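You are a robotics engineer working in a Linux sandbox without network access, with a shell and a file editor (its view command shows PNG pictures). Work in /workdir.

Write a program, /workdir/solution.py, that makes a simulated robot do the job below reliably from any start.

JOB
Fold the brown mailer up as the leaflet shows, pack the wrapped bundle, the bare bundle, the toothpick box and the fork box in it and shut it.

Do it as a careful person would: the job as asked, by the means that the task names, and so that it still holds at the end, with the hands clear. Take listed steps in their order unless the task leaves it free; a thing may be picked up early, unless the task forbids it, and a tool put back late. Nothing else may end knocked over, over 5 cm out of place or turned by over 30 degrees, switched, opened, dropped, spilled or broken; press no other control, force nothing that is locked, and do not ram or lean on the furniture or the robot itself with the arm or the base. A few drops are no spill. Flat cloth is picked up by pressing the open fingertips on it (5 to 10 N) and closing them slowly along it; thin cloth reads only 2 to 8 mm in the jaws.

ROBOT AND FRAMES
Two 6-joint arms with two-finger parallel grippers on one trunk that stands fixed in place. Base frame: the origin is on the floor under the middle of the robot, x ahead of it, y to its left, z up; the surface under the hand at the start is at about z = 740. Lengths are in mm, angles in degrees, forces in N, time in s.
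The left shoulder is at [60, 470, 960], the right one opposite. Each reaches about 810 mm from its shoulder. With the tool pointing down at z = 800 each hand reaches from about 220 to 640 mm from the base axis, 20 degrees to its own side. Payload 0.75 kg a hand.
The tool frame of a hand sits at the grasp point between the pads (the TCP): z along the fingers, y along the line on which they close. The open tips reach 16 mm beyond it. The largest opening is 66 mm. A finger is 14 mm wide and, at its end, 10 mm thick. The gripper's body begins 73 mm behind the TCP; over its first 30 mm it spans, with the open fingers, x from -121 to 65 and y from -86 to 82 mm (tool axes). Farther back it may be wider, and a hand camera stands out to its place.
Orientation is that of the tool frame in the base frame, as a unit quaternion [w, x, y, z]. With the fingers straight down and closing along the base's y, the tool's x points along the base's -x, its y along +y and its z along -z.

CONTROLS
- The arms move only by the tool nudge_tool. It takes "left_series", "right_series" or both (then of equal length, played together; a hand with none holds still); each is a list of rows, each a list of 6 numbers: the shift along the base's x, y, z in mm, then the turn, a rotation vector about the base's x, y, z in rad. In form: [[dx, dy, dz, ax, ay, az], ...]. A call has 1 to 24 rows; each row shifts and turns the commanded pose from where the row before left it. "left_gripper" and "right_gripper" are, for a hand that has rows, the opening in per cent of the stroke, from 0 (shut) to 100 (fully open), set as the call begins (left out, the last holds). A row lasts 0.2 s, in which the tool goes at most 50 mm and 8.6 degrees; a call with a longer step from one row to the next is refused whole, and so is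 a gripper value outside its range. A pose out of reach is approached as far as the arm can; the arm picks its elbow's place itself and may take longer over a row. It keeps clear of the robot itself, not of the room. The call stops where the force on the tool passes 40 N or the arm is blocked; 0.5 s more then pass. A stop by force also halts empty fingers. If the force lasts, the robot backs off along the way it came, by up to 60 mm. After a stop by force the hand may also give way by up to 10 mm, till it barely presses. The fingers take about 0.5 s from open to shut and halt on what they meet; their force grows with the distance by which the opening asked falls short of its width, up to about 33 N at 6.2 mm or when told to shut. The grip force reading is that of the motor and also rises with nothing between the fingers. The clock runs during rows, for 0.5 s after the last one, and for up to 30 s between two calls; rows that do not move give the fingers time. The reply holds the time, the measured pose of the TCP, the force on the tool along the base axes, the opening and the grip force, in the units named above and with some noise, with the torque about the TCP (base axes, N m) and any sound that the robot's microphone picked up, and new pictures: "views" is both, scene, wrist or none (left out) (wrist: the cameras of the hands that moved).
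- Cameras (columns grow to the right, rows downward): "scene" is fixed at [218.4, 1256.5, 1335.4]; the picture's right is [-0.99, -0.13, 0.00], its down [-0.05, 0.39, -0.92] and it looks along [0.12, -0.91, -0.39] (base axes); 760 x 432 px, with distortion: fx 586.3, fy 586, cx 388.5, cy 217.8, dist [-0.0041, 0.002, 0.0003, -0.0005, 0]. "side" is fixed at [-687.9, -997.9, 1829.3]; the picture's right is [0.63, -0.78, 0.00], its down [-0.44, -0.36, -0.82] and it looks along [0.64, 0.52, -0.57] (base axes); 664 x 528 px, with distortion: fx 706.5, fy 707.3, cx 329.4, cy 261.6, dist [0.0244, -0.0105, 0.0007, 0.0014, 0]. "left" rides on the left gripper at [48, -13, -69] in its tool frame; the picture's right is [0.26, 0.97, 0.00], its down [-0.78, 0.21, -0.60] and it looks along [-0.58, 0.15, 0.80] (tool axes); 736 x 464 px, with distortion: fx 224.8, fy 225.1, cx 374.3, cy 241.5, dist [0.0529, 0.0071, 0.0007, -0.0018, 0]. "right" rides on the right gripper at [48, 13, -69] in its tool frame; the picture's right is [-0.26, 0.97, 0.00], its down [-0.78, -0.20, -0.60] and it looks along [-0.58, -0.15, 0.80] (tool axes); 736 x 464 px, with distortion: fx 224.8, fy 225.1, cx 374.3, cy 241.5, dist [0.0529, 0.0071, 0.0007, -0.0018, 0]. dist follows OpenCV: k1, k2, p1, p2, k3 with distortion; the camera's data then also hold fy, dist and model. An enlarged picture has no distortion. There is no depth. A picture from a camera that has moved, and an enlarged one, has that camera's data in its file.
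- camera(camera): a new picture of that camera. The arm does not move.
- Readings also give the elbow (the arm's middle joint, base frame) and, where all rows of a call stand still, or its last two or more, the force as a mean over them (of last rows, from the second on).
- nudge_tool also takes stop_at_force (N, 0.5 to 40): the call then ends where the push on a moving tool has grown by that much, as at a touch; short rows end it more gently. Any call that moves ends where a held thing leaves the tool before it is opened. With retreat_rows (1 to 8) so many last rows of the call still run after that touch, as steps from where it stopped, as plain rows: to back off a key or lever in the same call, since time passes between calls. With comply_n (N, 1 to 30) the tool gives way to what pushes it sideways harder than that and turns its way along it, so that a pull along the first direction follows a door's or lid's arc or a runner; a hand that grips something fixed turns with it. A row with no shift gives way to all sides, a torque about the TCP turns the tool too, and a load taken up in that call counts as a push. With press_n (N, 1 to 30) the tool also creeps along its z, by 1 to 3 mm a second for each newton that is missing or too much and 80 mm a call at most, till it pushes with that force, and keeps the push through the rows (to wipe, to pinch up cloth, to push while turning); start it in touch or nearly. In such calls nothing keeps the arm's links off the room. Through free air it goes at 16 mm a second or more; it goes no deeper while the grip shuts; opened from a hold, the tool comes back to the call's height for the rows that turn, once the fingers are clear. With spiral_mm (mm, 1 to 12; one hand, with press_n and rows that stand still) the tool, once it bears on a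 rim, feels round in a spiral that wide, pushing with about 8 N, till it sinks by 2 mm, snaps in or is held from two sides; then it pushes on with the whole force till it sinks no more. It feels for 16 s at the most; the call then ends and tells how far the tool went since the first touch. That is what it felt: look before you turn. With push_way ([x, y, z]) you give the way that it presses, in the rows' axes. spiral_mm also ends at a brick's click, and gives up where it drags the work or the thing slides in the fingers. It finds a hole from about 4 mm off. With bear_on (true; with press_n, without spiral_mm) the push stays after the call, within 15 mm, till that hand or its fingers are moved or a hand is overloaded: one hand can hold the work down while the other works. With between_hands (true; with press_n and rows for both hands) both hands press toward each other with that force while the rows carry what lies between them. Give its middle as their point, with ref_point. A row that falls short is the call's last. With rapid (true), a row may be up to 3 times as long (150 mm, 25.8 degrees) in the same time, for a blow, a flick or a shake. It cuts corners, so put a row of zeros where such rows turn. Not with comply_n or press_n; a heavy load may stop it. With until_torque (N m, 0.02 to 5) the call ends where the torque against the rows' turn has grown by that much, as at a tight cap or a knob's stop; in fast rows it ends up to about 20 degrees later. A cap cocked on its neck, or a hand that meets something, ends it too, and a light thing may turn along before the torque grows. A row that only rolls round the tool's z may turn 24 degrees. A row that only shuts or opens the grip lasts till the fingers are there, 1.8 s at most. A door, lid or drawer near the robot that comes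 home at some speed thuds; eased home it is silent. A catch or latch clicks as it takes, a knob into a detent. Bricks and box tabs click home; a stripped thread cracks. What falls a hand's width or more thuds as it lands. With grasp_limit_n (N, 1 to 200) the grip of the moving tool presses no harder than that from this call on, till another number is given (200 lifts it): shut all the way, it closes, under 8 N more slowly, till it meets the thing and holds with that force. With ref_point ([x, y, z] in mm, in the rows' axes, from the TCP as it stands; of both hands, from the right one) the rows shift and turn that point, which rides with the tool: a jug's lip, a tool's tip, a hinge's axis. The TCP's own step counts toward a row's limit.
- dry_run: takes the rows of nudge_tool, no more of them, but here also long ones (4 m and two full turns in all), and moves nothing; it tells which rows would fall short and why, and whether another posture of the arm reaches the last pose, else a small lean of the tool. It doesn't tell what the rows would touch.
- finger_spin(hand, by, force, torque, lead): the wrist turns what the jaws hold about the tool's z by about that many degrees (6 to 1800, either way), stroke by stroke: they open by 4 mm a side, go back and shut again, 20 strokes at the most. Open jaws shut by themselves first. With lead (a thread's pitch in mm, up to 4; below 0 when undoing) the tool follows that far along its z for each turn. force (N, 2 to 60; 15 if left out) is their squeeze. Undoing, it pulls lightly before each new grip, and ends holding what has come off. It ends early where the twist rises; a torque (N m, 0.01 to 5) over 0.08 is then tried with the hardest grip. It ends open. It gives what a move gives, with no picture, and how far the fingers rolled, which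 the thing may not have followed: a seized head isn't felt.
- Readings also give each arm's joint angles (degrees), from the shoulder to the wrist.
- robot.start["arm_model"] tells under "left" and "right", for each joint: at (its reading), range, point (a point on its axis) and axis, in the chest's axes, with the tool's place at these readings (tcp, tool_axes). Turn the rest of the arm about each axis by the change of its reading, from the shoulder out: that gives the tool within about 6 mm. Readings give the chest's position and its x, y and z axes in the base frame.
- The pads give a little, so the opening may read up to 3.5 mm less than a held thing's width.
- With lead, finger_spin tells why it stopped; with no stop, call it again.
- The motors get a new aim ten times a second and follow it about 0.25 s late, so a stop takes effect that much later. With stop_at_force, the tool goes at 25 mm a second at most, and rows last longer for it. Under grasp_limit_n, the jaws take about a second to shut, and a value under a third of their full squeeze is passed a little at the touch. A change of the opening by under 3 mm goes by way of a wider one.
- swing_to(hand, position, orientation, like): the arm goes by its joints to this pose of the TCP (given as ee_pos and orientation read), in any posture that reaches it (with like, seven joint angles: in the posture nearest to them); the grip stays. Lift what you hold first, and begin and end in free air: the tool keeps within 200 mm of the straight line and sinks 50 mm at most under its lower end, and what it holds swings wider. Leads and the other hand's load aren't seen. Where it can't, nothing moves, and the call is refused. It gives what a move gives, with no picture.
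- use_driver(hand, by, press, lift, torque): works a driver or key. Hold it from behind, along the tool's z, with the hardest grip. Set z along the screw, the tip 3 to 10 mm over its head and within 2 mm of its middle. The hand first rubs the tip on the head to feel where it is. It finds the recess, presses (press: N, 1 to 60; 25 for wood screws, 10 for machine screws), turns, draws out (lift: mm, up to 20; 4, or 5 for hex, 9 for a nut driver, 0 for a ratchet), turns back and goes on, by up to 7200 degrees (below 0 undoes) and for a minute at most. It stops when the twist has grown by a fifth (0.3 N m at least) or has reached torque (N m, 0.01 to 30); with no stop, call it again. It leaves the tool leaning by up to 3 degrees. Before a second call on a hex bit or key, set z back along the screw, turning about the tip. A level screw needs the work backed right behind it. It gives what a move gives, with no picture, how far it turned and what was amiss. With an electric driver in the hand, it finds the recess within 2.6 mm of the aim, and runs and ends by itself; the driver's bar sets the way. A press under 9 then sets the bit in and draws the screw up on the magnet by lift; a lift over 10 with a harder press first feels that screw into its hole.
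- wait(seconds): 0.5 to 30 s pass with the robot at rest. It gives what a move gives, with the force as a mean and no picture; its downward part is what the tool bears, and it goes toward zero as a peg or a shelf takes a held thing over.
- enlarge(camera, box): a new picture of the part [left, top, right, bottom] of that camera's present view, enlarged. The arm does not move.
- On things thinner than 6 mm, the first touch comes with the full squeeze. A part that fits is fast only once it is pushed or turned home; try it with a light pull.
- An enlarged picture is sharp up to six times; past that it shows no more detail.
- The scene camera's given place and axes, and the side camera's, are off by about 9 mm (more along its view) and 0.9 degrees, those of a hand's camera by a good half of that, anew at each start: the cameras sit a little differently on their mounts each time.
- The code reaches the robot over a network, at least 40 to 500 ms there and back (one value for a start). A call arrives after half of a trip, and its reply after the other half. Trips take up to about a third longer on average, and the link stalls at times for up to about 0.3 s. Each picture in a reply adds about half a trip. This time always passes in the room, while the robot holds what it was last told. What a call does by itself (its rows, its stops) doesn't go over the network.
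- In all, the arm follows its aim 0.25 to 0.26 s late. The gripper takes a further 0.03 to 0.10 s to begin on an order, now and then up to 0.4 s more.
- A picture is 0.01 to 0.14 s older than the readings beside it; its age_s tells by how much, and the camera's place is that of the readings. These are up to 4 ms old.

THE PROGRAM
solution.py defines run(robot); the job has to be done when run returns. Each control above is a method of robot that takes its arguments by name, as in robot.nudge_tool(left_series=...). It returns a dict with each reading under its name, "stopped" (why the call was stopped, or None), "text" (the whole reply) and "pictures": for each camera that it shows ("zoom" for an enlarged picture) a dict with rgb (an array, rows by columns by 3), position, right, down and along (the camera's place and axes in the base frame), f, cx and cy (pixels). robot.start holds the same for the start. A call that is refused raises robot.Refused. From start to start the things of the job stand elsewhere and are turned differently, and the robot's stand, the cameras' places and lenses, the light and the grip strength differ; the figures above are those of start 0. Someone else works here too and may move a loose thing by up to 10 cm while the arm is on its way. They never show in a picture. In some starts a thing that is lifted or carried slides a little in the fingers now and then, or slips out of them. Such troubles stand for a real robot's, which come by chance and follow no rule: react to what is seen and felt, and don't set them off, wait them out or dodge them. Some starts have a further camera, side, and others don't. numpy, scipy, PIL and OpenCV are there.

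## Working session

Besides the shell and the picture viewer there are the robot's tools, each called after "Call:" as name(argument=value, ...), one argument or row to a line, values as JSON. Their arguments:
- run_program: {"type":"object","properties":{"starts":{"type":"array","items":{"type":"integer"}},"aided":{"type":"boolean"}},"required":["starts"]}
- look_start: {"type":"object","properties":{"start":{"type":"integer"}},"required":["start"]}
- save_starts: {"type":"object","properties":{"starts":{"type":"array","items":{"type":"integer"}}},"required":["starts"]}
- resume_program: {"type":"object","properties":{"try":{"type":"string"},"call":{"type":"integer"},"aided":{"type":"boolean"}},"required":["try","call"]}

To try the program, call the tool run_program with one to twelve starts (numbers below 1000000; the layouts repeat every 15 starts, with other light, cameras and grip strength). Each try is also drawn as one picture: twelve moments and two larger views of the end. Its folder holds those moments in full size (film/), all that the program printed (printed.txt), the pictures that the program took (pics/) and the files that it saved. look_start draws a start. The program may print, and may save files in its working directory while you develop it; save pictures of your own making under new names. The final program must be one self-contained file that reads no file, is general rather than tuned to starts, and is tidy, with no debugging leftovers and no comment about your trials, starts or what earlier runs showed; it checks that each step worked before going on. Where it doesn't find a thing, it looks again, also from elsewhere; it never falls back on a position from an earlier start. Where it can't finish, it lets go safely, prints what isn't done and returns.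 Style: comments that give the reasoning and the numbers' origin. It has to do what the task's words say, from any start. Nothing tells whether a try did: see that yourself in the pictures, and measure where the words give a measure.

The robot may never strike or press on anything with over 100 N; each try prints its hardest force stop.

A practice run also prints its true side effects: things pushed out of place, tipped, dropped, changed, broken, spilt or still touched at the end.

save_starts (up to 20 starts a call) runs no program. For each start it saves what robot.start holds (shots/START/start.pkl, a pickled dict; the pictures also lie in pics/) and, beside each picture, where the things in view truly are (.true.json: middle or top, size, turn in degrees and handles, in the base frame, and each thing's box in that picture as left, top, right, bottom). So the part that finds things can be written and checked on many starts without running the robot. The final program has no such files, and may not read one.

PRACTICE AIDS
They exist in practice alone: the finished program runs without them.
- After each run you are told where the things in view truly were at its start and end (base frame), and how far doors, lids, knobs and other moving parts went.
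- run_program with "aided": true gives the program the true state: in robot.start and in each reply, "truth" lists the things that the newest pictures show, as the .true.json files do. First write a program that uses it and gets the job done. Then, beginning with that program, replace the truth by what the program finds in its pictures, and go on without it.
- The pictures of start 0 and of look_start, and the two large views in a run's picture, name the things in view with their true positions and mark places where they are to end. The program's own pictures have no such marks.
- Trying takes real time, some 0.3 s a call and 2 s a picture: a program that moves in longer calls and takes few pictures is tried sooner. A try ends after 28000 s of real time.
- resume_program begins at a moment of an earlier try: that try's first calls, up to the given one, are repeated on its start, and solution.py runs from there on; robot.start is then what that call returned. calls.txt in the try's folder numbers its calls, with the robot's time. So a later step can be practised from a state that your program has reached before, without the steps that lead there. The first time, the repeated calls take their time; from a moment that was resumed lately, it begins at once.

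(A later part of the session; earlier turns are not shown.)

Call:
run_program(
  starts=[37,55,102,18,26,133],
  aided=true,
)

```text
start 37: the program ran to its end; ended at 188 s after 95 calls; force stops 0; side effects: none; picture: runs/069_start37/film.png
truly, at the start (base frame, mm): brown mailer middle [409.0, 1.0, 741.0], turned -89.0 degrees; wrapped bundle middle [488.0, 278.0, 750.0], turned -105.0 degrees; brown mailer inside top [413.0, 1.0, 743.0], turned -89.0 degrees; bare bundle middle [414.0, -311.0, 750.0], turned -84.0 degrees; toothpick box middle [399.0, 433.0, 750.0], turned -28.0 degrees; fork box middle [406.0, -387.0, 750.0], turned 22.0 degrees; brown mailer left front ear middle [325.0, 158.0, 741.0], turned to -0.0 degrees (shut 90.0, open 0.0); brown mailer front wall middle [325.0, 0.0, 741.0], turned to -0.0 degrees (shut 90.0, open 0.0); brown mailer right front ear middle [328.0, -158.0, 741.0], turned to -0.0 degrees (shut 90.0, open 0.0); brown mailer left outer wall middle [408.0, 167.0, 741.0], turned to 0.0 degrees (shut 90.0, open 0.0); brown mailer left wall top middle [407.0, 198.0, 741.0], turned to 0.0 degrees (shut 90.0, open 0.0); brown mailer right outer wall middle [411.0, -165.0, 741.0], turned to 0.0 degrees (shut 90.0, open 0.0); brown mailer right wall top middle [411.0, -197.0, 741.0], turned to 0.0 degrees (shut 90.0, open 0.0); brown mailer left inner wall middle [407.0, 230.0, 741.0], turned to 0.0 degrees (shut 90.0, open 0.0); brown mailer right inner wall middle [411.0, -229.0, 741.0], turned to 0.0 degrees (shut 90.0, open 0.0); brown mailer left back ear middle [490.0, 160.0, 741.0], turned to 0.0 degrees (shut 90.0, open 0.0)
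truly, at the end (base frame, mm): brown mailer middle [378.0, 13.0, 741.0], turned -90.0 degrees; wrapped bundle middle [410.0, 13.0, 753.0], turned 180.0 degrees; brown mailer inside top [382.0, 13.0, 743.0], turned -90.0 degrees; bare bundle middle [374.0, 14.0, 753.0], turned 0.0 degrees; toothpick box middle [388.0, 72.0, 773.0], turned -89.0 degrees; fork box middle [392.0, -33.0, 773.0], turned 89.0 degrees; brown mailer right inner wall middle [376.0, -216.0, 742.0], turned to -0.0 degrees (shut 90.0, open 0.0); brown mailer left inner wall middle [380.0, 242.0, 742.0], turned to -0.0 degrees (shut 90.0, open 0.0); brown mailer right wall top middle [377.0, -185.0, 742.0], turned to -0.0 degrees (shut 90.0, open 0.0); brown mailer left wall top middle [380.0, 211.0, 742.0], turned to -0.0 degrees (shut 90.0, open 0.0); brown mailer left front ear middle [297.0, 172.0, 742.0], turned to 0.0 degrees (shut 90.0, open 0.0); brown mailer left outer wall middle [379.0, 179.0, 742.0], turned to 0.0 degrees (shut 90.0, open 0.0); brown mailer right outer wall middle [377.0, -153.0, 742.0], turned to 0.0 degrees (shut 90.0, open 0.0); brown mailer right front ear middle [294.0, -145.0, 742.0], turned to 0.0 degrees (shut 90.0, open 0.0); brown mailer right back ear middle [459.0, -146.0, 742.0], turned to 0.1 degrees (shut 90.0, open 0.0); brown mailer left back ear middle [462.0, 171.0, 742.0], turned to 0.0 degrees (shut 90.0, open 0.0)
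truly, parts that move: brown mailer left front ear turns from 90 (shut) to 0 (open) degrees: -0 at the start, -0 to -0 on the way, 0 at the end; brown mailer front wall turns from 90 (shut) to 0 (open) degrees: -0 at the start, -0 to -0 on the way, 0 at the end; brown mailer right front ear turns from 90 (shut) to 0 (open) degrees: -0 at the start, -0 to -0 on the way, 0 at the end; brown mailer left outer wall turns from 90 (shut) to 0 (open) degrees: 0 at the start, 0 to 0 on the way, 0 at the end; brown mailer left wall top turns from 90 (shut) to 0 (open) degrees: 0 at the start, 0 to 0 on the way, -0 at the end; brown mailer right outer wall turns from 90 (shut) to 0 (open) degrees: 0 at the start, 0 to 0 on the way, 0 at the end; brown mailer right wall top turns from 90 (shut) to 0 (open) degrees: 0 at the start, 0 to 0 on the way, -0 at the end; brown mailer left inner wall turns from 90 (shut) to 0 (open) degrees: 0 at the start, 0 to 0 on the way, -0 at the end

start 55: the program ran to its end; ended at 182 s after 96 calls; force stops 0; side effects: none; picture: runs/069_start55/film.png
truly, at the start (base frame, mm): brown mailer middle [389.0, 60.0, 741.0], turned -103.0 degrees; wrapped bundle middle [438.0, 356.0, 750.0], turned -86.0 degrees; brown mailer inside top [393.0, 60.0, 743.0], turned -103.0 degrees; bare bundle middle [535.0, -312.0, 750.0], turned -96.0 degrees; toothpick box middle [331.0, 457.0, 750.0], turned -25.0 degrees; fork box middle [341.0, -411.0, 750.0], turned 4.0 degrees; brown mailer right wall top middle [343.0, -132.0, 741.0], turned to 0.0 degrees (shut 90.0, open 0.0); brown mailer right inner wall middle [335.0, -162.0, 741.0], turned to 0.0 degrees (shut 90.0, open 0.0); brown mailer right outer wall middle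 [350.0, -101.0, 741.0], turned to 0.0 degrees (shut 90.0, open 0.0); brown mailer right front ear middle [271.0, -74.0, 741.0], turned to -0.0 degrees (shut 90.0, open 0.0); brown mailer left front ear middle [345.0, 234.0, 741.0], turned to -0.0 degrees (shut 90.0, open 0.0); brown mailer front wall middle [307.0, 80.0, 741.0], turned to -0.0 degrees (shut 90.0, open 0.0); brown mailer right back ear middle [432.0, -113.0, 741.0], turned to 0.0 degrees (shut 90.0, open 0.0); brown mailer left outer wall middle [428.0, 222.0, 741.0], turned to 0.0 degrees (shut 90.0, open 0.0); brown mailer left wall top middle [435.0, 253.0, 741.0], turned to 0.0 degrees (shut 90.0, open 0.0); brown mailer left inner wall middle [442.0, 283.0, 741.0], turned to 0.0 degrees (shut 90.0, open 0.0)
truly, at the end (base frame, mm): brown mailer middle [380.0, 55.0, 741.0], turned -91.0 degrees; wrapped bundle middle [420.0, 53.0, 753.0], turned -179.0 degrees; brown mailer inside top [384.0, 55.0, 743.0], turned -91.0 degrees; bare bundle middle [378.0, 53.0, 753.0], turned -1.0 degrees; toothpick box middle [392.0, 113.0, 773.0], turned -91.0 degrees; fork box middle [394.0, 11.0, 773.0], turned 90.0 degrees; brown mailer right inner wall middle [378.0, -174.0, 742.0], turned to -0.0 degrees (shut 90.0, open 0.0); brown mailer left inner wall middle [382.0, 284.0, 742.0], turned to 0.0 degrees (shut 90.0, open 0.0); brown mailer right wall top middle [378.0, -143.0, 742.0], turned to 0.0 degrees (shut 90.0, open 0.0); brown mailer left wall top middle [382.0, 253.0, 742.0], turned to 0.0 degrees (shut 90.0, open 0.0); brown mailer right front ear middle [296.0, -102.0, 742.0], turned to 0.0 degrees (shut 90.0, open 0.0); brown mailer right outer wall middle [379.0, -111.0, 742.0], turned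 to 0.0 degrees (shut 90.0, open 0.0); brown mailer left outer wall middle [382.0, 221.0, 742.0], turned to 0.0 degrees (shut 90.0, open 0.0); brown mailer left front ear middle [299.0, 214.0, 742.0], turned to 0.0 degrees (shut 90.0, open 0.0); brown mailer right back ear middle [461.0, -104.0, 742.0], turned to 0.0 degrees (shut 90.0, open 0.0); brown mailer left back ear middle [464.0, 213.0, 742.0], turned to 0.0 degrees (shut 90.0, open 0.0)
truly, parts that move: brown mailer right wall top turns from 90 (shut) to 0 (open) degrees: 0 at the start, 0 to 0 on the way, 0 at the end; brown mailer right inner wall turns from 90 (shut) to 0 (open) degrees: 0 at the start, 0 to 0 on the way, -0 at the end; brown mailer right outer wall turns from 90 (shut) to 0 (open) degrees: 0 at the start, 0 to 0 on the way, 0 at the end; brown mailer right front ear turns from 90 (shut) to 0 (open) degrees: -0 at the start, -0 to -0 on the way, 0 at the end; brown mailer left front ear turns from 90 (shut) to 0 (open) degrees: -0 at the start, -0 to -0 on the way, 0 at the end; brown mailer front wall turns from 90 (shut) to 0 (open) degrees: -0 at the start, -0 to -0 on the way, 0 at the end; brown mailer right back ear turns from 90 (shut) to 0 (open) degrees: 0 at the start, 0 to 0 on the way, 0 at the end; brown mailer left outer wall turns from 90 (shut) to 0 (open) degrees: 0 at the start, 0 to 0 on the way, 0 at the end

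start 102: the program ran to its end; ended at 182 s after 100 calls; force stops 0; side effects: none; picture: runs/069_start102/film.png
truly, at the start (base frame, mm): brown mailer middle [355.0, 32.0, 741.0], turned -105.0 degrees; wrapped bundle middle [401.0, 352.0, 750.0], turned -95.0 degrees; brown mailer inside top [358.0, 31.0, 743.0], turned -105.0 degrees; bare bundle middle [521.0, -320.0, 750.0], turned -86.0 degrees; toothpick box middle [345.0, 469.0, 750.0], turned -34.0 degrees; fork box middle [434.0, -434.0, 750.0], turned -26.0 degrees; brown mailer left wall top middle [407.0, 223.0, 741.0], turned to 0.0 degrees (shut 90.0, open 0.0); brown mailer left inner wall middle [415.0, 253.0, 741.0], turned to 0.0 degrees (shut 90.0, open 0.0); brown mailer left outer wall middle [398.0, 192.0, 741.0], turned to 0.0 degrees (shut 90.0, open 0.0); brown mailer left back ear middle [476.0, 163.0, 741.0], turned to 0.0 degrees (shut 90.0, open 0.0); brown mailer left front ear middle [317.0, 207.0, 741.0], turned to -0.0 degrees (shut 90.0, open 0.0); brown mailer right outer wall middle [311.0, -128.0, 741.0], turned to 0.0 degrees (shut 90.0, open 0.0); brown mailer left lid wing middle [555.0, 130.0, 741.0], turned to 0.0 degrees (shut 90.0, open 0.0); brown mailer right wall top middle [303.0, -159.0, 741.0], turned to 0.0 degrees (shut 90.0, open 0.0); brown mailer right inner wall middle [294.0, -189.0, 741.0], turned to 0.0 degrees (shut 90.0, open 0.0); brown mailer right back ear middle [393.0, -142.0, 741.0], turned to 0.0 degrees (shut 90.0, open 0.0)
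truly, at the end (base frame, mm): brown mailer middle [386.0, 32.0, 741.0], turned -90.0 degrees; wrapped bundle middle [424.0, 32.0, 753.0], turned -179.0 degrees; brown mailer inside top [390.0, 32.0, 743.0], turned -90.0 degrees; bare bundle middle [381.0, 34.0, 753.0], turned -1.0 degrees; toothpick box middle [401.0, 92.0, 773.0], turned -90.0 degrees; fork box middle [399.0, -13.0, 773.0], turned 89.0 degrees; brown mailer left inner wall middle [386.0, 261.0, 742.0], turned to -0.0 degrees (shut 90.0, open 0.0); brown mailer right inner wall middle [385.0, -197.0, 742.0], turned to -0.0 degrees (shut 90.0, open 0.0); brown mailer left wall top middle [386.0, 230.0, 742.0], turned to 0.0 degrees (shut 90.0, open 0.0); brown mailer right wall top middle [385.0, -166.0, 742.0], turned to 0.0 degrees (shut 90.0, open 0.0); brown mailer left outer wall middle [386.0, 198.0, 742.0], turned to 0.0 degrees (shut 90.0, open 0.0); brown mailer right outer wall middle [385.0, -134.0, 742.0], turned to 0.0 degrees (shut 90.0, open 0.0); brown mailer right front ear middle [303.0, -126.0, 742.0], turned to 0.0 degrees (shut 90.0, open 0.0); brown mailer left front ear middle [304.0, 191.0, 742.0], turned to 0.0 degrees (shut 90.0, open 0.0); brown mailer left back ear middle [469.0, 190.0, 742.0], turned to 0.1 degrees (shut 90.0, open 0.0); brown mailer right back ear middle [468.0, -126.0, 742.0], turned to 0.0 degrees (shut 90.0, open 0.0)
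truly, parts that move: brown mailer left wall top turns from 90 (shut) to 0 (open) degrees: 0 at the start, 0 to 0 on the way, 0 at the end; brown mailer left inner wall turns from 90 (shut) to 0 (open) degrees: 0 at the start, 0 to 0 on the way, -0 at the end; brown mailer left outer wall turns from 90 (shut) to 0 (open) degrees: 0 at the start, 0 to 0 on the way, 0 at the end; brown mailer left back ear turns from 90 (shut) to 0 (open) degrees: 0 at the start, 0 to 0.1 on the way, 0.1 at the end; brown mailer left front ear turns from 90 (shut) to 0 (open) degrees: -0 at the start, -0 to -0 on the way, 0 at the end; brown mailer right outer wall turns from 90 (shut) to 0 (open) degrees: 0 at the start, 0 to 0 on the way, 0 at the end; brown mailer left lid wing turns from 90 (shut) to 0 (open) degrees: 0 at the start, 0 to 0 on the way, 0 at the end; brown mailer right wall top turns from 90 (shut) to 0 (open) degrees: 0 at the start, 0 to 0 on the way, 0 at the end

start 18: the program ran to its end; ended at 201 s after 109 calls; force stops 0; side effects: none; picture: runs/069_start18/film.png
truly, at the start (base frame, mm): brown mailer middle [370.0, 8.0, 741.0], turned -104.0 degrees; wrapped bundle middle [516.0, 339.0, 750.0], turned -77.0 degrees; brown mailer inside top [374.0, 7.0, 743.0], turned -104.0 degrees; bare bundle middle [422.0, -272.0, 750.0], turned -75.0 degrees; toothpick box middle [324.0, 351.0, 750.0], turned -23.0 degrees; fork box middle [344.0, -398.0, 750.0], turned -14.0 degrees; brown mailer left inner wall middle [424.0, 231.0, 741.0], turned to 0.0 degrees (shut 90.0, open 0.0); brown mailer left wall top middle [417.0, 200.0, 741.0], turned to 0.0 degrees (shut 90.0, open 0.0); brown mailer left outer wall middle [409.0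, 169.0, 741.0], turned to 0.0 degrees (shut 90.0, open 0.0); brown mailer right back ear middle [413.0, -165.0, 741.0], turned to 0.0 degrees (shut 90.0, open 0.0); brown mailer right wall top middle [323.0, -184.0, 741.0], turned to 0.0 degrees (shut 90.0, open 0.0); brown mailer right outer wall middle [331.0, -153.0, 741.0], turned to 0.0 degrees (shut 90.0, open 0.0); brown mailer right inner wall middle [316.0, -215.0, 741.0], turned to 0.0 degrees (shut 90.0, open 0.0); brown mailer left back ear middle [488.0, 142.0, 741.0], turned to 0.0 degrees (shut 90.0, open 0.0); brown mailer left front ear middle [327.0, 181.0, 741.0], turned to -0.0 degrees (shut 90.0, open 0.0); brown mailer right lid wing middle [498.0, -174.0, 741.0], turned to 0.0 degrees (shut 90.0, open 0.0)
truly, at the end (base frame, mm): brown mailer middle [373.0, 18.0, 741.0], turned -89.0 degrees; wrapped bundle middle [408.0, 21.0, 753.0], turned -179.0 degrees; brown mailer inside top [377.0, 18.0, 743.0], turned -89.0 degrees; bare bundle middle [369.0, 18.0, 753.0], turned 0.0 degrees; toothpick box middle [386.0, 79.0, 773.0], turned -89.0 degrees; fork box middle [390.0, -24.0, 773.0], turned 91.0 degrees; brown mailer right inner wall middle [375.0, -211.0, 742.0], turned to -0.0 degrees (shut 90.0, open 0.0); brown mailer left inner wall middle [371.0, 247.0, 742.0], turned to -0.0 degrees (shut 90.0, open 0.0); brown mailer right wall top middle [375.0, -180.0, 742.0], turned to -0.0 degrees (shut 90.0, open 0.0); brown mailer left wall top middle [371.0, 216.0, 742.0], turned to -0.0 degrees (shut 90.0, open 0.0); brown mailer right outer wall middle [375.0, -148.0, 742.0], turned to 0.0 degrees (shut 90.0, open 0.0); brown mailer left front ear middle [289.0, 176.0, 742.0], turned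 to 0.0 degrees (shut 90.0, open 0.0); brown mailer right front ear middle [292.0, -141.0, 742.0], turned to 0.0 degrees (shut 90.0, open 0.0); brown mailer left outer wall middle [372.0, 184.0, 742.0], turned to 0.0 degrees (shut 90.0, open 0.0); brown mailer right back ear middle [457.0, -139.0, 742.0], turned to 0.1 degrees (shut 90.0, open 0.0); brown mailer left back ear middle [454.0, 177.0, 742.0], turned to 0.2 degrees (shut 90.0, open 0.0)
truly, parts that move: brown mailer left inner wall turns from 90 (shut) to 0 (open) degrees: 0 at the start, 0 to 0 on the way, -0 at the end; brown mailer left wall top turns from 90 (shut) to 0 (open) degrees: 0 at the start, 0 to 0 on the way, -0 at the end; brown mailer left outer wall turns from 90 (shut) to 0 (open) degrees: 0 at the start, 0 to 0 on the way, 0 at the end; brown mailer right back ear turns from 90 (shut) to 0 (open) degrees: 0 at the start, 0 to 0.1 on the way, 0.1 at the end; brown mailer right wall top turns from 90 (shut) to 0 (open) degrees: 0 at the start, 0 to 0 on the way, -0 at the end; brown mailer right outer wall turns from 90 (shut) to 0 (open) degrees: 0 at the start, 0 to 0 on the way, 0 at the end; brown mailer right inner wall turns from 90 (shut) to 0 (open) degrees: 0 at the start, 0 to 0 on the way, -0 at the end; brown mailer left back ear turns from 90 (shut) to 0 (open) degrees: 0 at the start, 0 to 0.2 on the way, 0.2 at the end

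start 26: the program ran to its end; ended at 161 s after 100 calls; force stops 0; side effects: none; picture: runs/069_start26/film.png
truly, at the start (base frame, mm): brown mailer middle [375.0, 36.0, 741.0], turned -88.0 degrees; wrapped bundle middle [442.0, 320.0, 750.0], turned -114.0 degrees; brown mailer inside top [379.0, 37.0, 743.0], turned -88.0 degrees; bare bundle middle [519.0, -213.0, 750.0], turned -70.0 degrees; toothpick box middle [456.0, 453.0, 750.0], turned -21.0 degrees; fork box middle [508.0, -319.0, 750.0], turned -12.0 degrees; brown mailer left wall top middle [368.0, 234.0, 741.0], turned to 0.0 degrees (shut 90.0, open 0.0); brown mailer left outer wall middle [369.0, 202.0, 741.0], turned to 0.0 degrees (shut 90.0, open 0.0); brown mailer left inner wall middle [367.0, 265.0, 741.0], turned to 0.0 degrees (shut 90.0, open 0.0); brown mailer right front ear middle [298.0, -125.0, 741.0], turned to -0.0 degrees (shut 90.0, open 0.0); brown mailer left front ear middle [287.0, 192.0, 741.0], turned to -0.0 degrees (shut 90.0, open 0.0); brown mailer left back ear middle [452.0, 198.0, 741.0], turned to 0.0 degrees (shut 90.0, open 0.0); brown mailer right outer wall middle [381.0, -129.0, 741.0], turned to 0.0 degrees (shut 90.0, open 0.0); brown mailer right wall top middle [383.0, -161.0, 741.0], turned to 0.0 degrees (shut 90.0, open 0.0); brown mailer front wall middle [291.0, 33.0, 741.0], turned to -0.0 degrees (shut 90.0, open 0.0); brown mailer right inner wall middle [384.0, -193.0, 741.0], turned to 0.0 degrees (shut 90.0, open 0.0)
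truly, at the end (base frame, mm): brown mailer middle [382.0, 31.0, 741.0], turned -90.0 degrees; wrapped bundle middle [421.0, 31.0, 753.0], turned -180.0 degrees; brown mailer inside top [386.0, 31.0, 743.0], turned -90.0 degrees; bare bundle middle [375.0, 27.0, 753.0], turned 0.0 degrees; toothpick box middle [395.0, 92.0, 773.0], turned -90.0 degrees; fork box middle [395.0, -17.0, 773.0], turned 91.0 degrees; brown mailer left inner wall middle [383.0, 260.0, 742.0], turned to -0.0 degrees (shut 90.0, open 0.0); brown mailer right inner wall middle [382.0, -198.0, 742.0], turned to -0.0 degrees (shut 90.0, open 0.0); brown mailer left wall top middle [382.0, 229.0, 742.0], turned to -0.0 degrees (shut 90.0, open 0.0); brown mailer right wall top middle [382.0, -167.0, 742.0], turned to -0.0 degrees (shut 90.0, open 0.0); brown mailer right front ear middle [299.0, -127.0, 742.0], turned to 0.0 degrees (shut 90.0, open 0.0); brown mailer right outer wall middle [382.0, -135.0, 742.0], turned to 0.0 degrees (shut 90.0, open 0.0); brown mailer left outer wall middle [382.0, 197.0, 742.0], turned to 0.0 degrees (shut 90.0, open 0.0); brown mailer left front ear middle [300.0, 190.0, 742.0], turned to 0.0 degrees (shut 90.0, open 0.0); brown mailer left back ear middle [465.0, 189.0, 742.0], turned to 0.0 degrees (shut 90.0, open 0.0); brown mailer right back ear middle [464.0, -127.0, 742.0], turned to 0.1 degrees (shut 90.0, open 0.0)
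truly, parts that move: brown mailer left wall top turns from 90 (shut) to 0 (open) degrees: 0 at the start, 0 to 0 on the way, -0 at the end; brown mailer left outer wall turns from 90 (shut) to 0 (open) degrees: 0 at the start, 0 to 0 on the way, 0 at the end; brown mailer left inner wall turns from 90 (shut) to 0 (open) degrees: 0 at the start, 0 to 0 on the way, -0 at the end; brown mailer right front ear turns from 90 (shut) to 0 (open) degrees: -0 at the start, -0 to -0 on the way, 0 at the end; brown mailer left front ear turns from 90 (shut) to 0 (open) degrees: -0 at the start, -0 to -0 on the way, 0 at the end; brown mailer left back ear turns from 90 (shut) to 0 (open) degrees: 0 at the start, 0 to 0.2 on the way, 0 at the end; brown mailer right outer wall turns from 90 (shut) to 0 (open) degrees: 0 at the start, 0 to 0 on the way, 0 at the end; brown mailer right wall top turns from 90 (shut) to 0 (open) degrees: 0 at the start, 0 to 0 on the way, -0 at the end

start 133: the program ran to its end; ended at 181 s after 104 calls; force stops 0; side effects: none; picture: runs/069_start133/film.png
truly, at the start (base frame, mm): brown mailer middle [372.0, -4.0, 741.0], turned -95.0 degrees; wrapped bundle middle [518.0, 333.0, 750.0], turned -109.0 degrees; brown mailer inside top [376.0, -4.0, 743.0], turned -95.0 degrees; bare bundle middle [397.0, -315.0, 750.0], turned -86.0 degrees; toothpick box middle [442.0, 469.0, 750.0], turned 22.0 degrees; fork box middle [456.0, -373.0, 750.0], turned 1.0 degrees; brown mailer left outer wall middle [386.0, 161.0, 741.0], turned to 0.0 degrees (shut 90.0, open 0.0); brown mailer left wall top middle [389.0, 193.0, 741.0], turned to 0.0 degrees (shut 90.0, open 0.0); brown mailer left inner wall middle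 [391.0, 224.0, 741.0], turned to 0.0 degrees (shut 90.0, open 0.0); brown mailer left front ear middle [303.0, 161.0, 741.0], turned to -0.0 degrees (shut 90.0, open 0.0); brown mailer left back ear middle [468.0, 147.0, 741.0], turned to 0.0 degrees (shut 90.0, open 0.0); brown mailer right outer wall middle [358.0, -169.0, 741.0], turned to 0.0 degrees (shut 90.0, open 0.0); brown mailer right front ear middle [276.0, -155.0, 741.0], turned to -0.0 degrees (shut 90.0, open 0.0); brown mailer right wall top middle [355.0, -201.0, 741.0], turned to 0.0 degrees (shut 90.0, open 0.0); brown mailer right back ear middle [441.0, -169.0, 741.0], turned to 0.0 degrees (shut 90.0, open 0.0); brown mailer front wall middle [288.0, 3.0, 741.0], turned to -0.0 degrees (shut 90.0, open 0.0)
truly, at the end (base frame, mm): brown mailer middle [379.0, 6.0, 741.0], turned -90.0 degrees; wrapped bundle middle [412.0, 5.0, 753.0], turned -180.0 degrees; brown mailer inside top [383.0, 6.0, 743.0], turned -90.0 degrees; bare bundle middle [374.0, 0.0, 753.0], turned -1.0 degrees; toothpick box middle [390.0, 65.0, 773.0], turned -89.0 degrees; fork box middle [392.0, -41.0, 773.0], turned 90.0 degrees; brown mailer right inner wall middle [379.0, -224.0, 742.0], turned to -0.0 degrees (shut 90.0, open 0.0); brown mailer left inner wall middle [379.0, 235.0, 742.0], turned to -0.0 degrees (shut 90.0, open 0.0); brown mailer right wall top middle [379.0, -192.0, 742.0], turned to -0.0 degrees (shut 90.0, open 0.0); brown mailer left wall top middle [379.0, 203.0, 742.0], turned to -0.0 degrees (shut 90.0, open 0.0); brown mailer right outer wall middle [379.0, -160.0, 742.0], turned to 0.0 degrees (shut 90.0, open 0.0); brown mailer right front ear middle [296.0, -153.0, 742.0], turned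 to 0.0 degrees (shut 90.0, open 0.0); brown mailer left outer wall middle [379.0, 172.0, 742.0], turned to 0.0 degrees (shut 90.0, open 0.0); brown mailer left front ear middle [296.0, 164.0, 742.0], turned to 0.0 degrees (shut 90.0, open 0.0); brown mailer right back ear middle [461.0, -153.0, 741.0], turned to 0.0 degrees (shut 90.0, open 0.0); brown mailer left back ear middle [461.0, 164.0, 742.0], turned to 0.1 degrees (shut 90.0, open 0.0)
truly, parts that move: brown mailer left outer wall turns from 90 (shut) to 0 (open) degrees: 0 at the start, 0 to 0 on the way, 0 at the end; brown mailer left wall top turns from 90 (shut) to 0 (open) degrees: 0 at the start, 0 to 0 on the way, -0 at the end; brown mailer left inner wall turns from 90 (shut) to 0 (open) degrees: 0 at the start, 0 to 0 on the way, -0 at the end; brown mailer left front ear turns from 90 (shut) to 0 (open) degrees: -0 at the start, -0 to -0 on the way, 0 at the end; brown mailer left back ear turns from 90 (shut) to 0 (open) degrees: 0 at the start, 0 to 0.1 on the way, 0.1 at the end; brown mailer right outer wall turns from 90 (shut) to 0 (open) degrees: 0 at the start, 0 to 0 on the way, 0 at the end; brown mailer right front ear turns from 90 (shut) to 0 (open) degrees: -0 at the start, -0 to -0 on the way, 0 at the end; brown mailer right wall top turns from 90 (shut) to 0 (open) degrees: 0 at the start, 0 to 0 on the way, -0 at the end
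```

```bash
cd /workdir; for d in runs/069_*; do echo $d; grep -v "^ look\|^seek" $d/log.txt | cut -c1-210; awk '/^ look/{if($3<0.65)print} /^seek/{if($5<0.6)print}' $d/log.txt; done
```

```text
runs/069_start102
survey 10 [0.8 1.8 0.9 1.9 1.8 1.0 2.2 1.5 1.7 2.4] [353.7 31.3] -14.94 [-0.2 -0.2 0.2 0.8 0.7 -0.8] [0.7 0.5 -0.5 -2.9 0.8 1.2]
level {'left': np.float64(0.026001250999001968), 'right': np.float64(-1.4727327049821497)}
PEEK moved [1.1 1.4] 0.1 | 385,32,742/0/0
  MOVED wrapped bundle t=51 [401.0 352.0 750.0] -95.00 -> [462.0 326.0 750.0] -95.00 0 hands [340.7 356.0 848.2] [331.3 -225.2 852.4]
 in jaws 0.82 [0.5 0.6 13.7] -1.45 off [-2  0 -4] 0 t12
 placed 0.60 [35.2 -1.3 13.0] off [ 0 -2  0] 1 t0
 in jaws 0.83 [-3.1 0.1 13.6] -3.56 off [ 0 -1 -3] 1 t13
 placed 0.79 [-3.6 1.6 13.0] off [-1 -1  0] -0 t0
 in jaws 0.91 [1.0 0.4 11.8] 2.18 off [-2 -2 -1] -1 t12
 placed 0.86 [15.3 56.8 33.0] off [-2 -4  0] -0 t0
 in jaws 0.94 [0.5 -0.1 12.5] 0.28 off [ 0 -2 -3] 1 t12
 placed 0.92 [15.4 -45.2 33.0] off [ 1 -1  0] 1 t0
END true [40  1 13] yaw -179 tilt 0 true [-3  3 13] yaw -1 tilt 0 true [17 61 33] yaw -90 tilt 0 true [ 15 -44  33] yaw 89 tilt 0 real 201
runs/069_start133
survey 10 [1.4 1.3 1.3 1.4 1.6 1.1 1.8 1.8 1.4 1.5] [375.0 -2.8] -4.91 [0.6 0.6 -0.7 -2.3 0.2 3.1] [-1.2 0.1 -0.1 2.8 -0.2 -1.1]
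level {'left': np.float64(-1.6655290908393), 'right': np.float64(-1.3585233285601817)}
PEEK moved [-1.3 -0.4] -0.1 | 379,6,742/0/0
  MOVED wrapped bundle t=47 [518.0 333.0 750.0] -109.00 -> [464.0 378.0 750.0] -107.00 0 hands [465.9 354.1 848.6] [333.5 -248.1 852.9]
  MOVED wrapped bundle t=0 [464.0 378.0 750.0] -107.00 -> [450.0 389.0 750.0] -107.00 0 hands [522.3 334.0 783.3] [333.4 -248.1 853.2]
 in jaws 0.83 [-0.2 0.7 17.5] -0.09 off [ 4  2 -5] 0 t12
 placed 0.76 [33.5 -2.8 13.0] off [ 3 -1  0] 1 t0
 in jaws 0.83 [-4.7 -0.6 18.7] -2.73 off [ 4  6 -6] 1 t12
 placed 0.65 [-3.9 -4.0 13.0] off [4 3 0] -0 t0
 in jaws 0.91 [-1.1 0.3 13.2] -2.34 off [ 2  1 -2] -1 t12
 placed 0.81 [12.1 58.4 33.0] off [4 0 0] -0 t0
 in jaws 0.98 [-1.0 -0.2 11.0] -0.24 off [ 2  2 -2] -0 t12
 placed 0.97 [13.7 -44.6 33.0] off [3 3 0] 0 t0
END true [30 -2 13] yaw -180 tilt 0 true [-8 -7 13] yaw -1 tilt 0 true [ 8 58 33] yaw -89 tilt 0 true [ 10 -48  33] yaw 90 tilt 0 real 233
 look 1 0.00 off [ 54 -15   0] 2 t0
runs/069_start18
survey 10 [1.5 1.7 1.4 0.9 1.7 1.2 1.2 0.7 1.7 1.5] [378.0 6.8] -14.18 [0.4 0.3 -0.2 -0.4 -2.7 -1.3] [-0.8 0.5 -0.6 0.4 -0.1 -1.1]
level {'left': np.float64(-0.7070921149379501), 'right': np.float64(-1.9820049685921504)}
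PEEK moved [0.4 0.3] 0.3 | 376,18,741/1/0
  MOVED wrapped bundle t=50 [516.0 339.0 750.0] -77.00 -> [578.0 338.0 750.0] -77.00 0 hands [468.6 324.5 850.3] [334.9 -235.5 856.4]
 in jaws 0.84 [-4.1 0.5 13.0] -0.85 off [ 8 -1 -1] 0 t12
 placed 0.79 [33.4 1.0 13.0] off [ 9 -3  0] -0 t0
 in jaws 0.79 [-3.5 -0.5 14.5] -3.65 off [ 9 -1 -5] 0 t12
 placed 0.69 [-5.5 -0.7 13.0] off [ 9 -2  0] -1 t0
 in jaws 0.88 [0.5 0.5 11.6] 2.83 off [ 8 -1 -2] -1 t12
 placed 0.85 [12.3 58.9 33.0] off [ 9 -3  0] -0 t0
 in jaws 0.98 [2.2 -0.1 10.8] 0.53 off [ 7 -2 -3] -1 t12
 placed 0.95 [15.0 -42.1 33.0] off [ 9 -1  0] -1 t0
END true [25  4 13] yaw -179 tilt 0 true [-14   1  13] yaw 0 tilt 0 true [ 3 62 33] yaw -89 tilt 0 true [  6 -41  33] yaw 91 tilt 0 real 250
 look 1 0.34 off [ 8 -3  0] -0 t0
 look 1 0.59 off [ 8 -3  0] -0 t0
runs/069_start26
survey 9 [0.9 2.0 2.5 1.1 1.5 1.6 1.1 1.6 2.3] [376.0 37.5] 2.72 [-0.8 0.3 -0.6 0.4 2.3 0.4] [1.1 0.8 -1.0 -2.6 -0.0 -1.2]
level {'left': np.float64(-0.7019175536786406), 'right': np.float64(-1.4656442380161252)}
PEEK moved [-0.4 2.3] 0.5 | 382,31,741/0/0
 in jaws 0.86 [-0.7 0.1 12.1] -0.40 off [-1  3 -3] 0 t12
 placed 0.77 [33.7 -0.8 13.0] off [1 0 0] 1 t0
 in jaws 0.85 [-6.8 -1.3 15.0] -0.82 off [ 2  6 -3] 1 t12
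 placed 0.72 [-3.3 -2.3 13.0] off [2 4 0] -1 t0
 in jaws 0.93 [-0.7 0.4 9.7] 2.76 off [ 0  0 -2] 1 t12
 placed 0.81 [13.3 59.4 33.0] off [0 0 0] 0 t0
 in jaws 0.98 [0.1 -0.2 13.5] 0.29 off [ 1  3 -1] 0 t12
 placed 0.95 [13.8 -46.2 33.0] off [2 3 0] 0 t0
END true [38 -2 13] yaw -180 tilt 0 true [-8 -5 13] yaw 0 tilt 0 true [13 60 33] yaw -90 tilt 0 true [ 12 -49  33] yaw 91 tilt 0 real 185
seek bare bundle right 0.00 true [ 134 -246   10] yaw -70 tilt 0
seek bare bundle left 0.00 true [ 134 -246   10] yaw -70 tilt 0
seek bare bundle right 0.53 off [ 5 -3  0] -3 t0
runs/069_start37
survey 10 [1.6 1.4 1.1 1.1 2.0 1.6 1.5 1.1 1.7 1.5] [418.1 3.8] 0.72 [-0.7 0.2 -0.4 0.5 -1.0 2.4] [-1.3 -0.2 -0.0 4.0 -2.5 0.8]
  MOVED wrapped bundle t=35 [488.0 278.0 750.0] -105.00 -> [566.0 296.0 750.0] -105.00 0 hands [382.8 142.3 849.3] [367.3 -107.8 853.3]
level {'left': np.float64(-0.8210344284201483), 'right': np.float64(-0.8887896199481702)}
PEEK moved [2.9 0.3] -0.2 | 377,11,742/0/0
 in jaws 0.85 [-1.9 0.0 13.6] -0.25 off [ 9  2 -3] -0 t12
 placed 0.77 [29.1 -0.0 13.0] off [10  2  0] 0 t0
 in jaws 0.84 [1.3 0.4 9.4] -0.10 off [ 8  2 -1] 0 t12
 placed 0.71 [-2.2 3.5 13.0] off [9 4 0] -0 t0
 in jaws 0.95 [-0.3 0.3 11.3] 2.68 off [ 9  3 -3] -0 t12
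 placed 0.88 [11.3 57.9 33.0] off [9 0 0] 0 t0
 in jaws 0.98 [2.3 -0.3 10.2] -0.33 off [ 9  3 -3] 0 t12
 placed 0.97 [14.4 -43.2 33.0] off [8 4 0] 0 t0
END true [24 -1 13] yaw 180 tilt 0 true [-12   0  13] yaw 0 tilt 0 true [ 2 58 33] yaw -89 tilt 0 true [  6 -47  33] yaw 89 tilt 0 real 231
runs/069_start55
survey 9 [1.3 2.4 1.6 1.4 1.7 1.4 1.6 1.1 1.8] [391.4 63.3] -13.35 [-0.2 -0.1 0.1 -0.6 -0.2 1.0] [-0.9 0.1 -0.2 2.7 -0.3 0.2]
level {'left': np.float64(-0.6390713097413254), 'right': np.float64(-1.0803041953953425)}
PEEK moved [-0.6 4.7] -0.5 | 380,55,741/-1/0
 in jaws 0.88 [1.2 0.1 14.7] -0.78 off [ 3  3 -2] -1 t12
 placed 0.80 [34.3 -3.9 13.0] off [5 1 0] 1 t0
 in jaws 0.86 [-5.0 0.4 14.0] -2.72 off [ 2  6 -4] 0 t12
 placed 0.80 [-2.1 -2.5 13.0] off [2 3 0] -0 t0
 in jaws 0.93 [1.2 0.3 12.6] 2.43 off [ 2  2 -2] -0 t12
 placed 0.86 [12.1 56.5 33.0] off [3 1 0] 0 t0
 in jaws 0.96 [4.4 -0.2 8.6] -1.04 off [ 2  2 -3] 0 t12
 placed 0.89 [14.4 -44.4 33.0] off [2 2 0] -0 t0
END true [38 -5 13] yaw -179 tilt 0 true [-4 -5 13] yaw -1 tilt 0 true [ 9 55 33] yaw -91 tilt 0 true [ 12 -47  33] yaw 90 tilt 0 real 228
 look 1 0.60 off [-1  2  0] -0 t0
```

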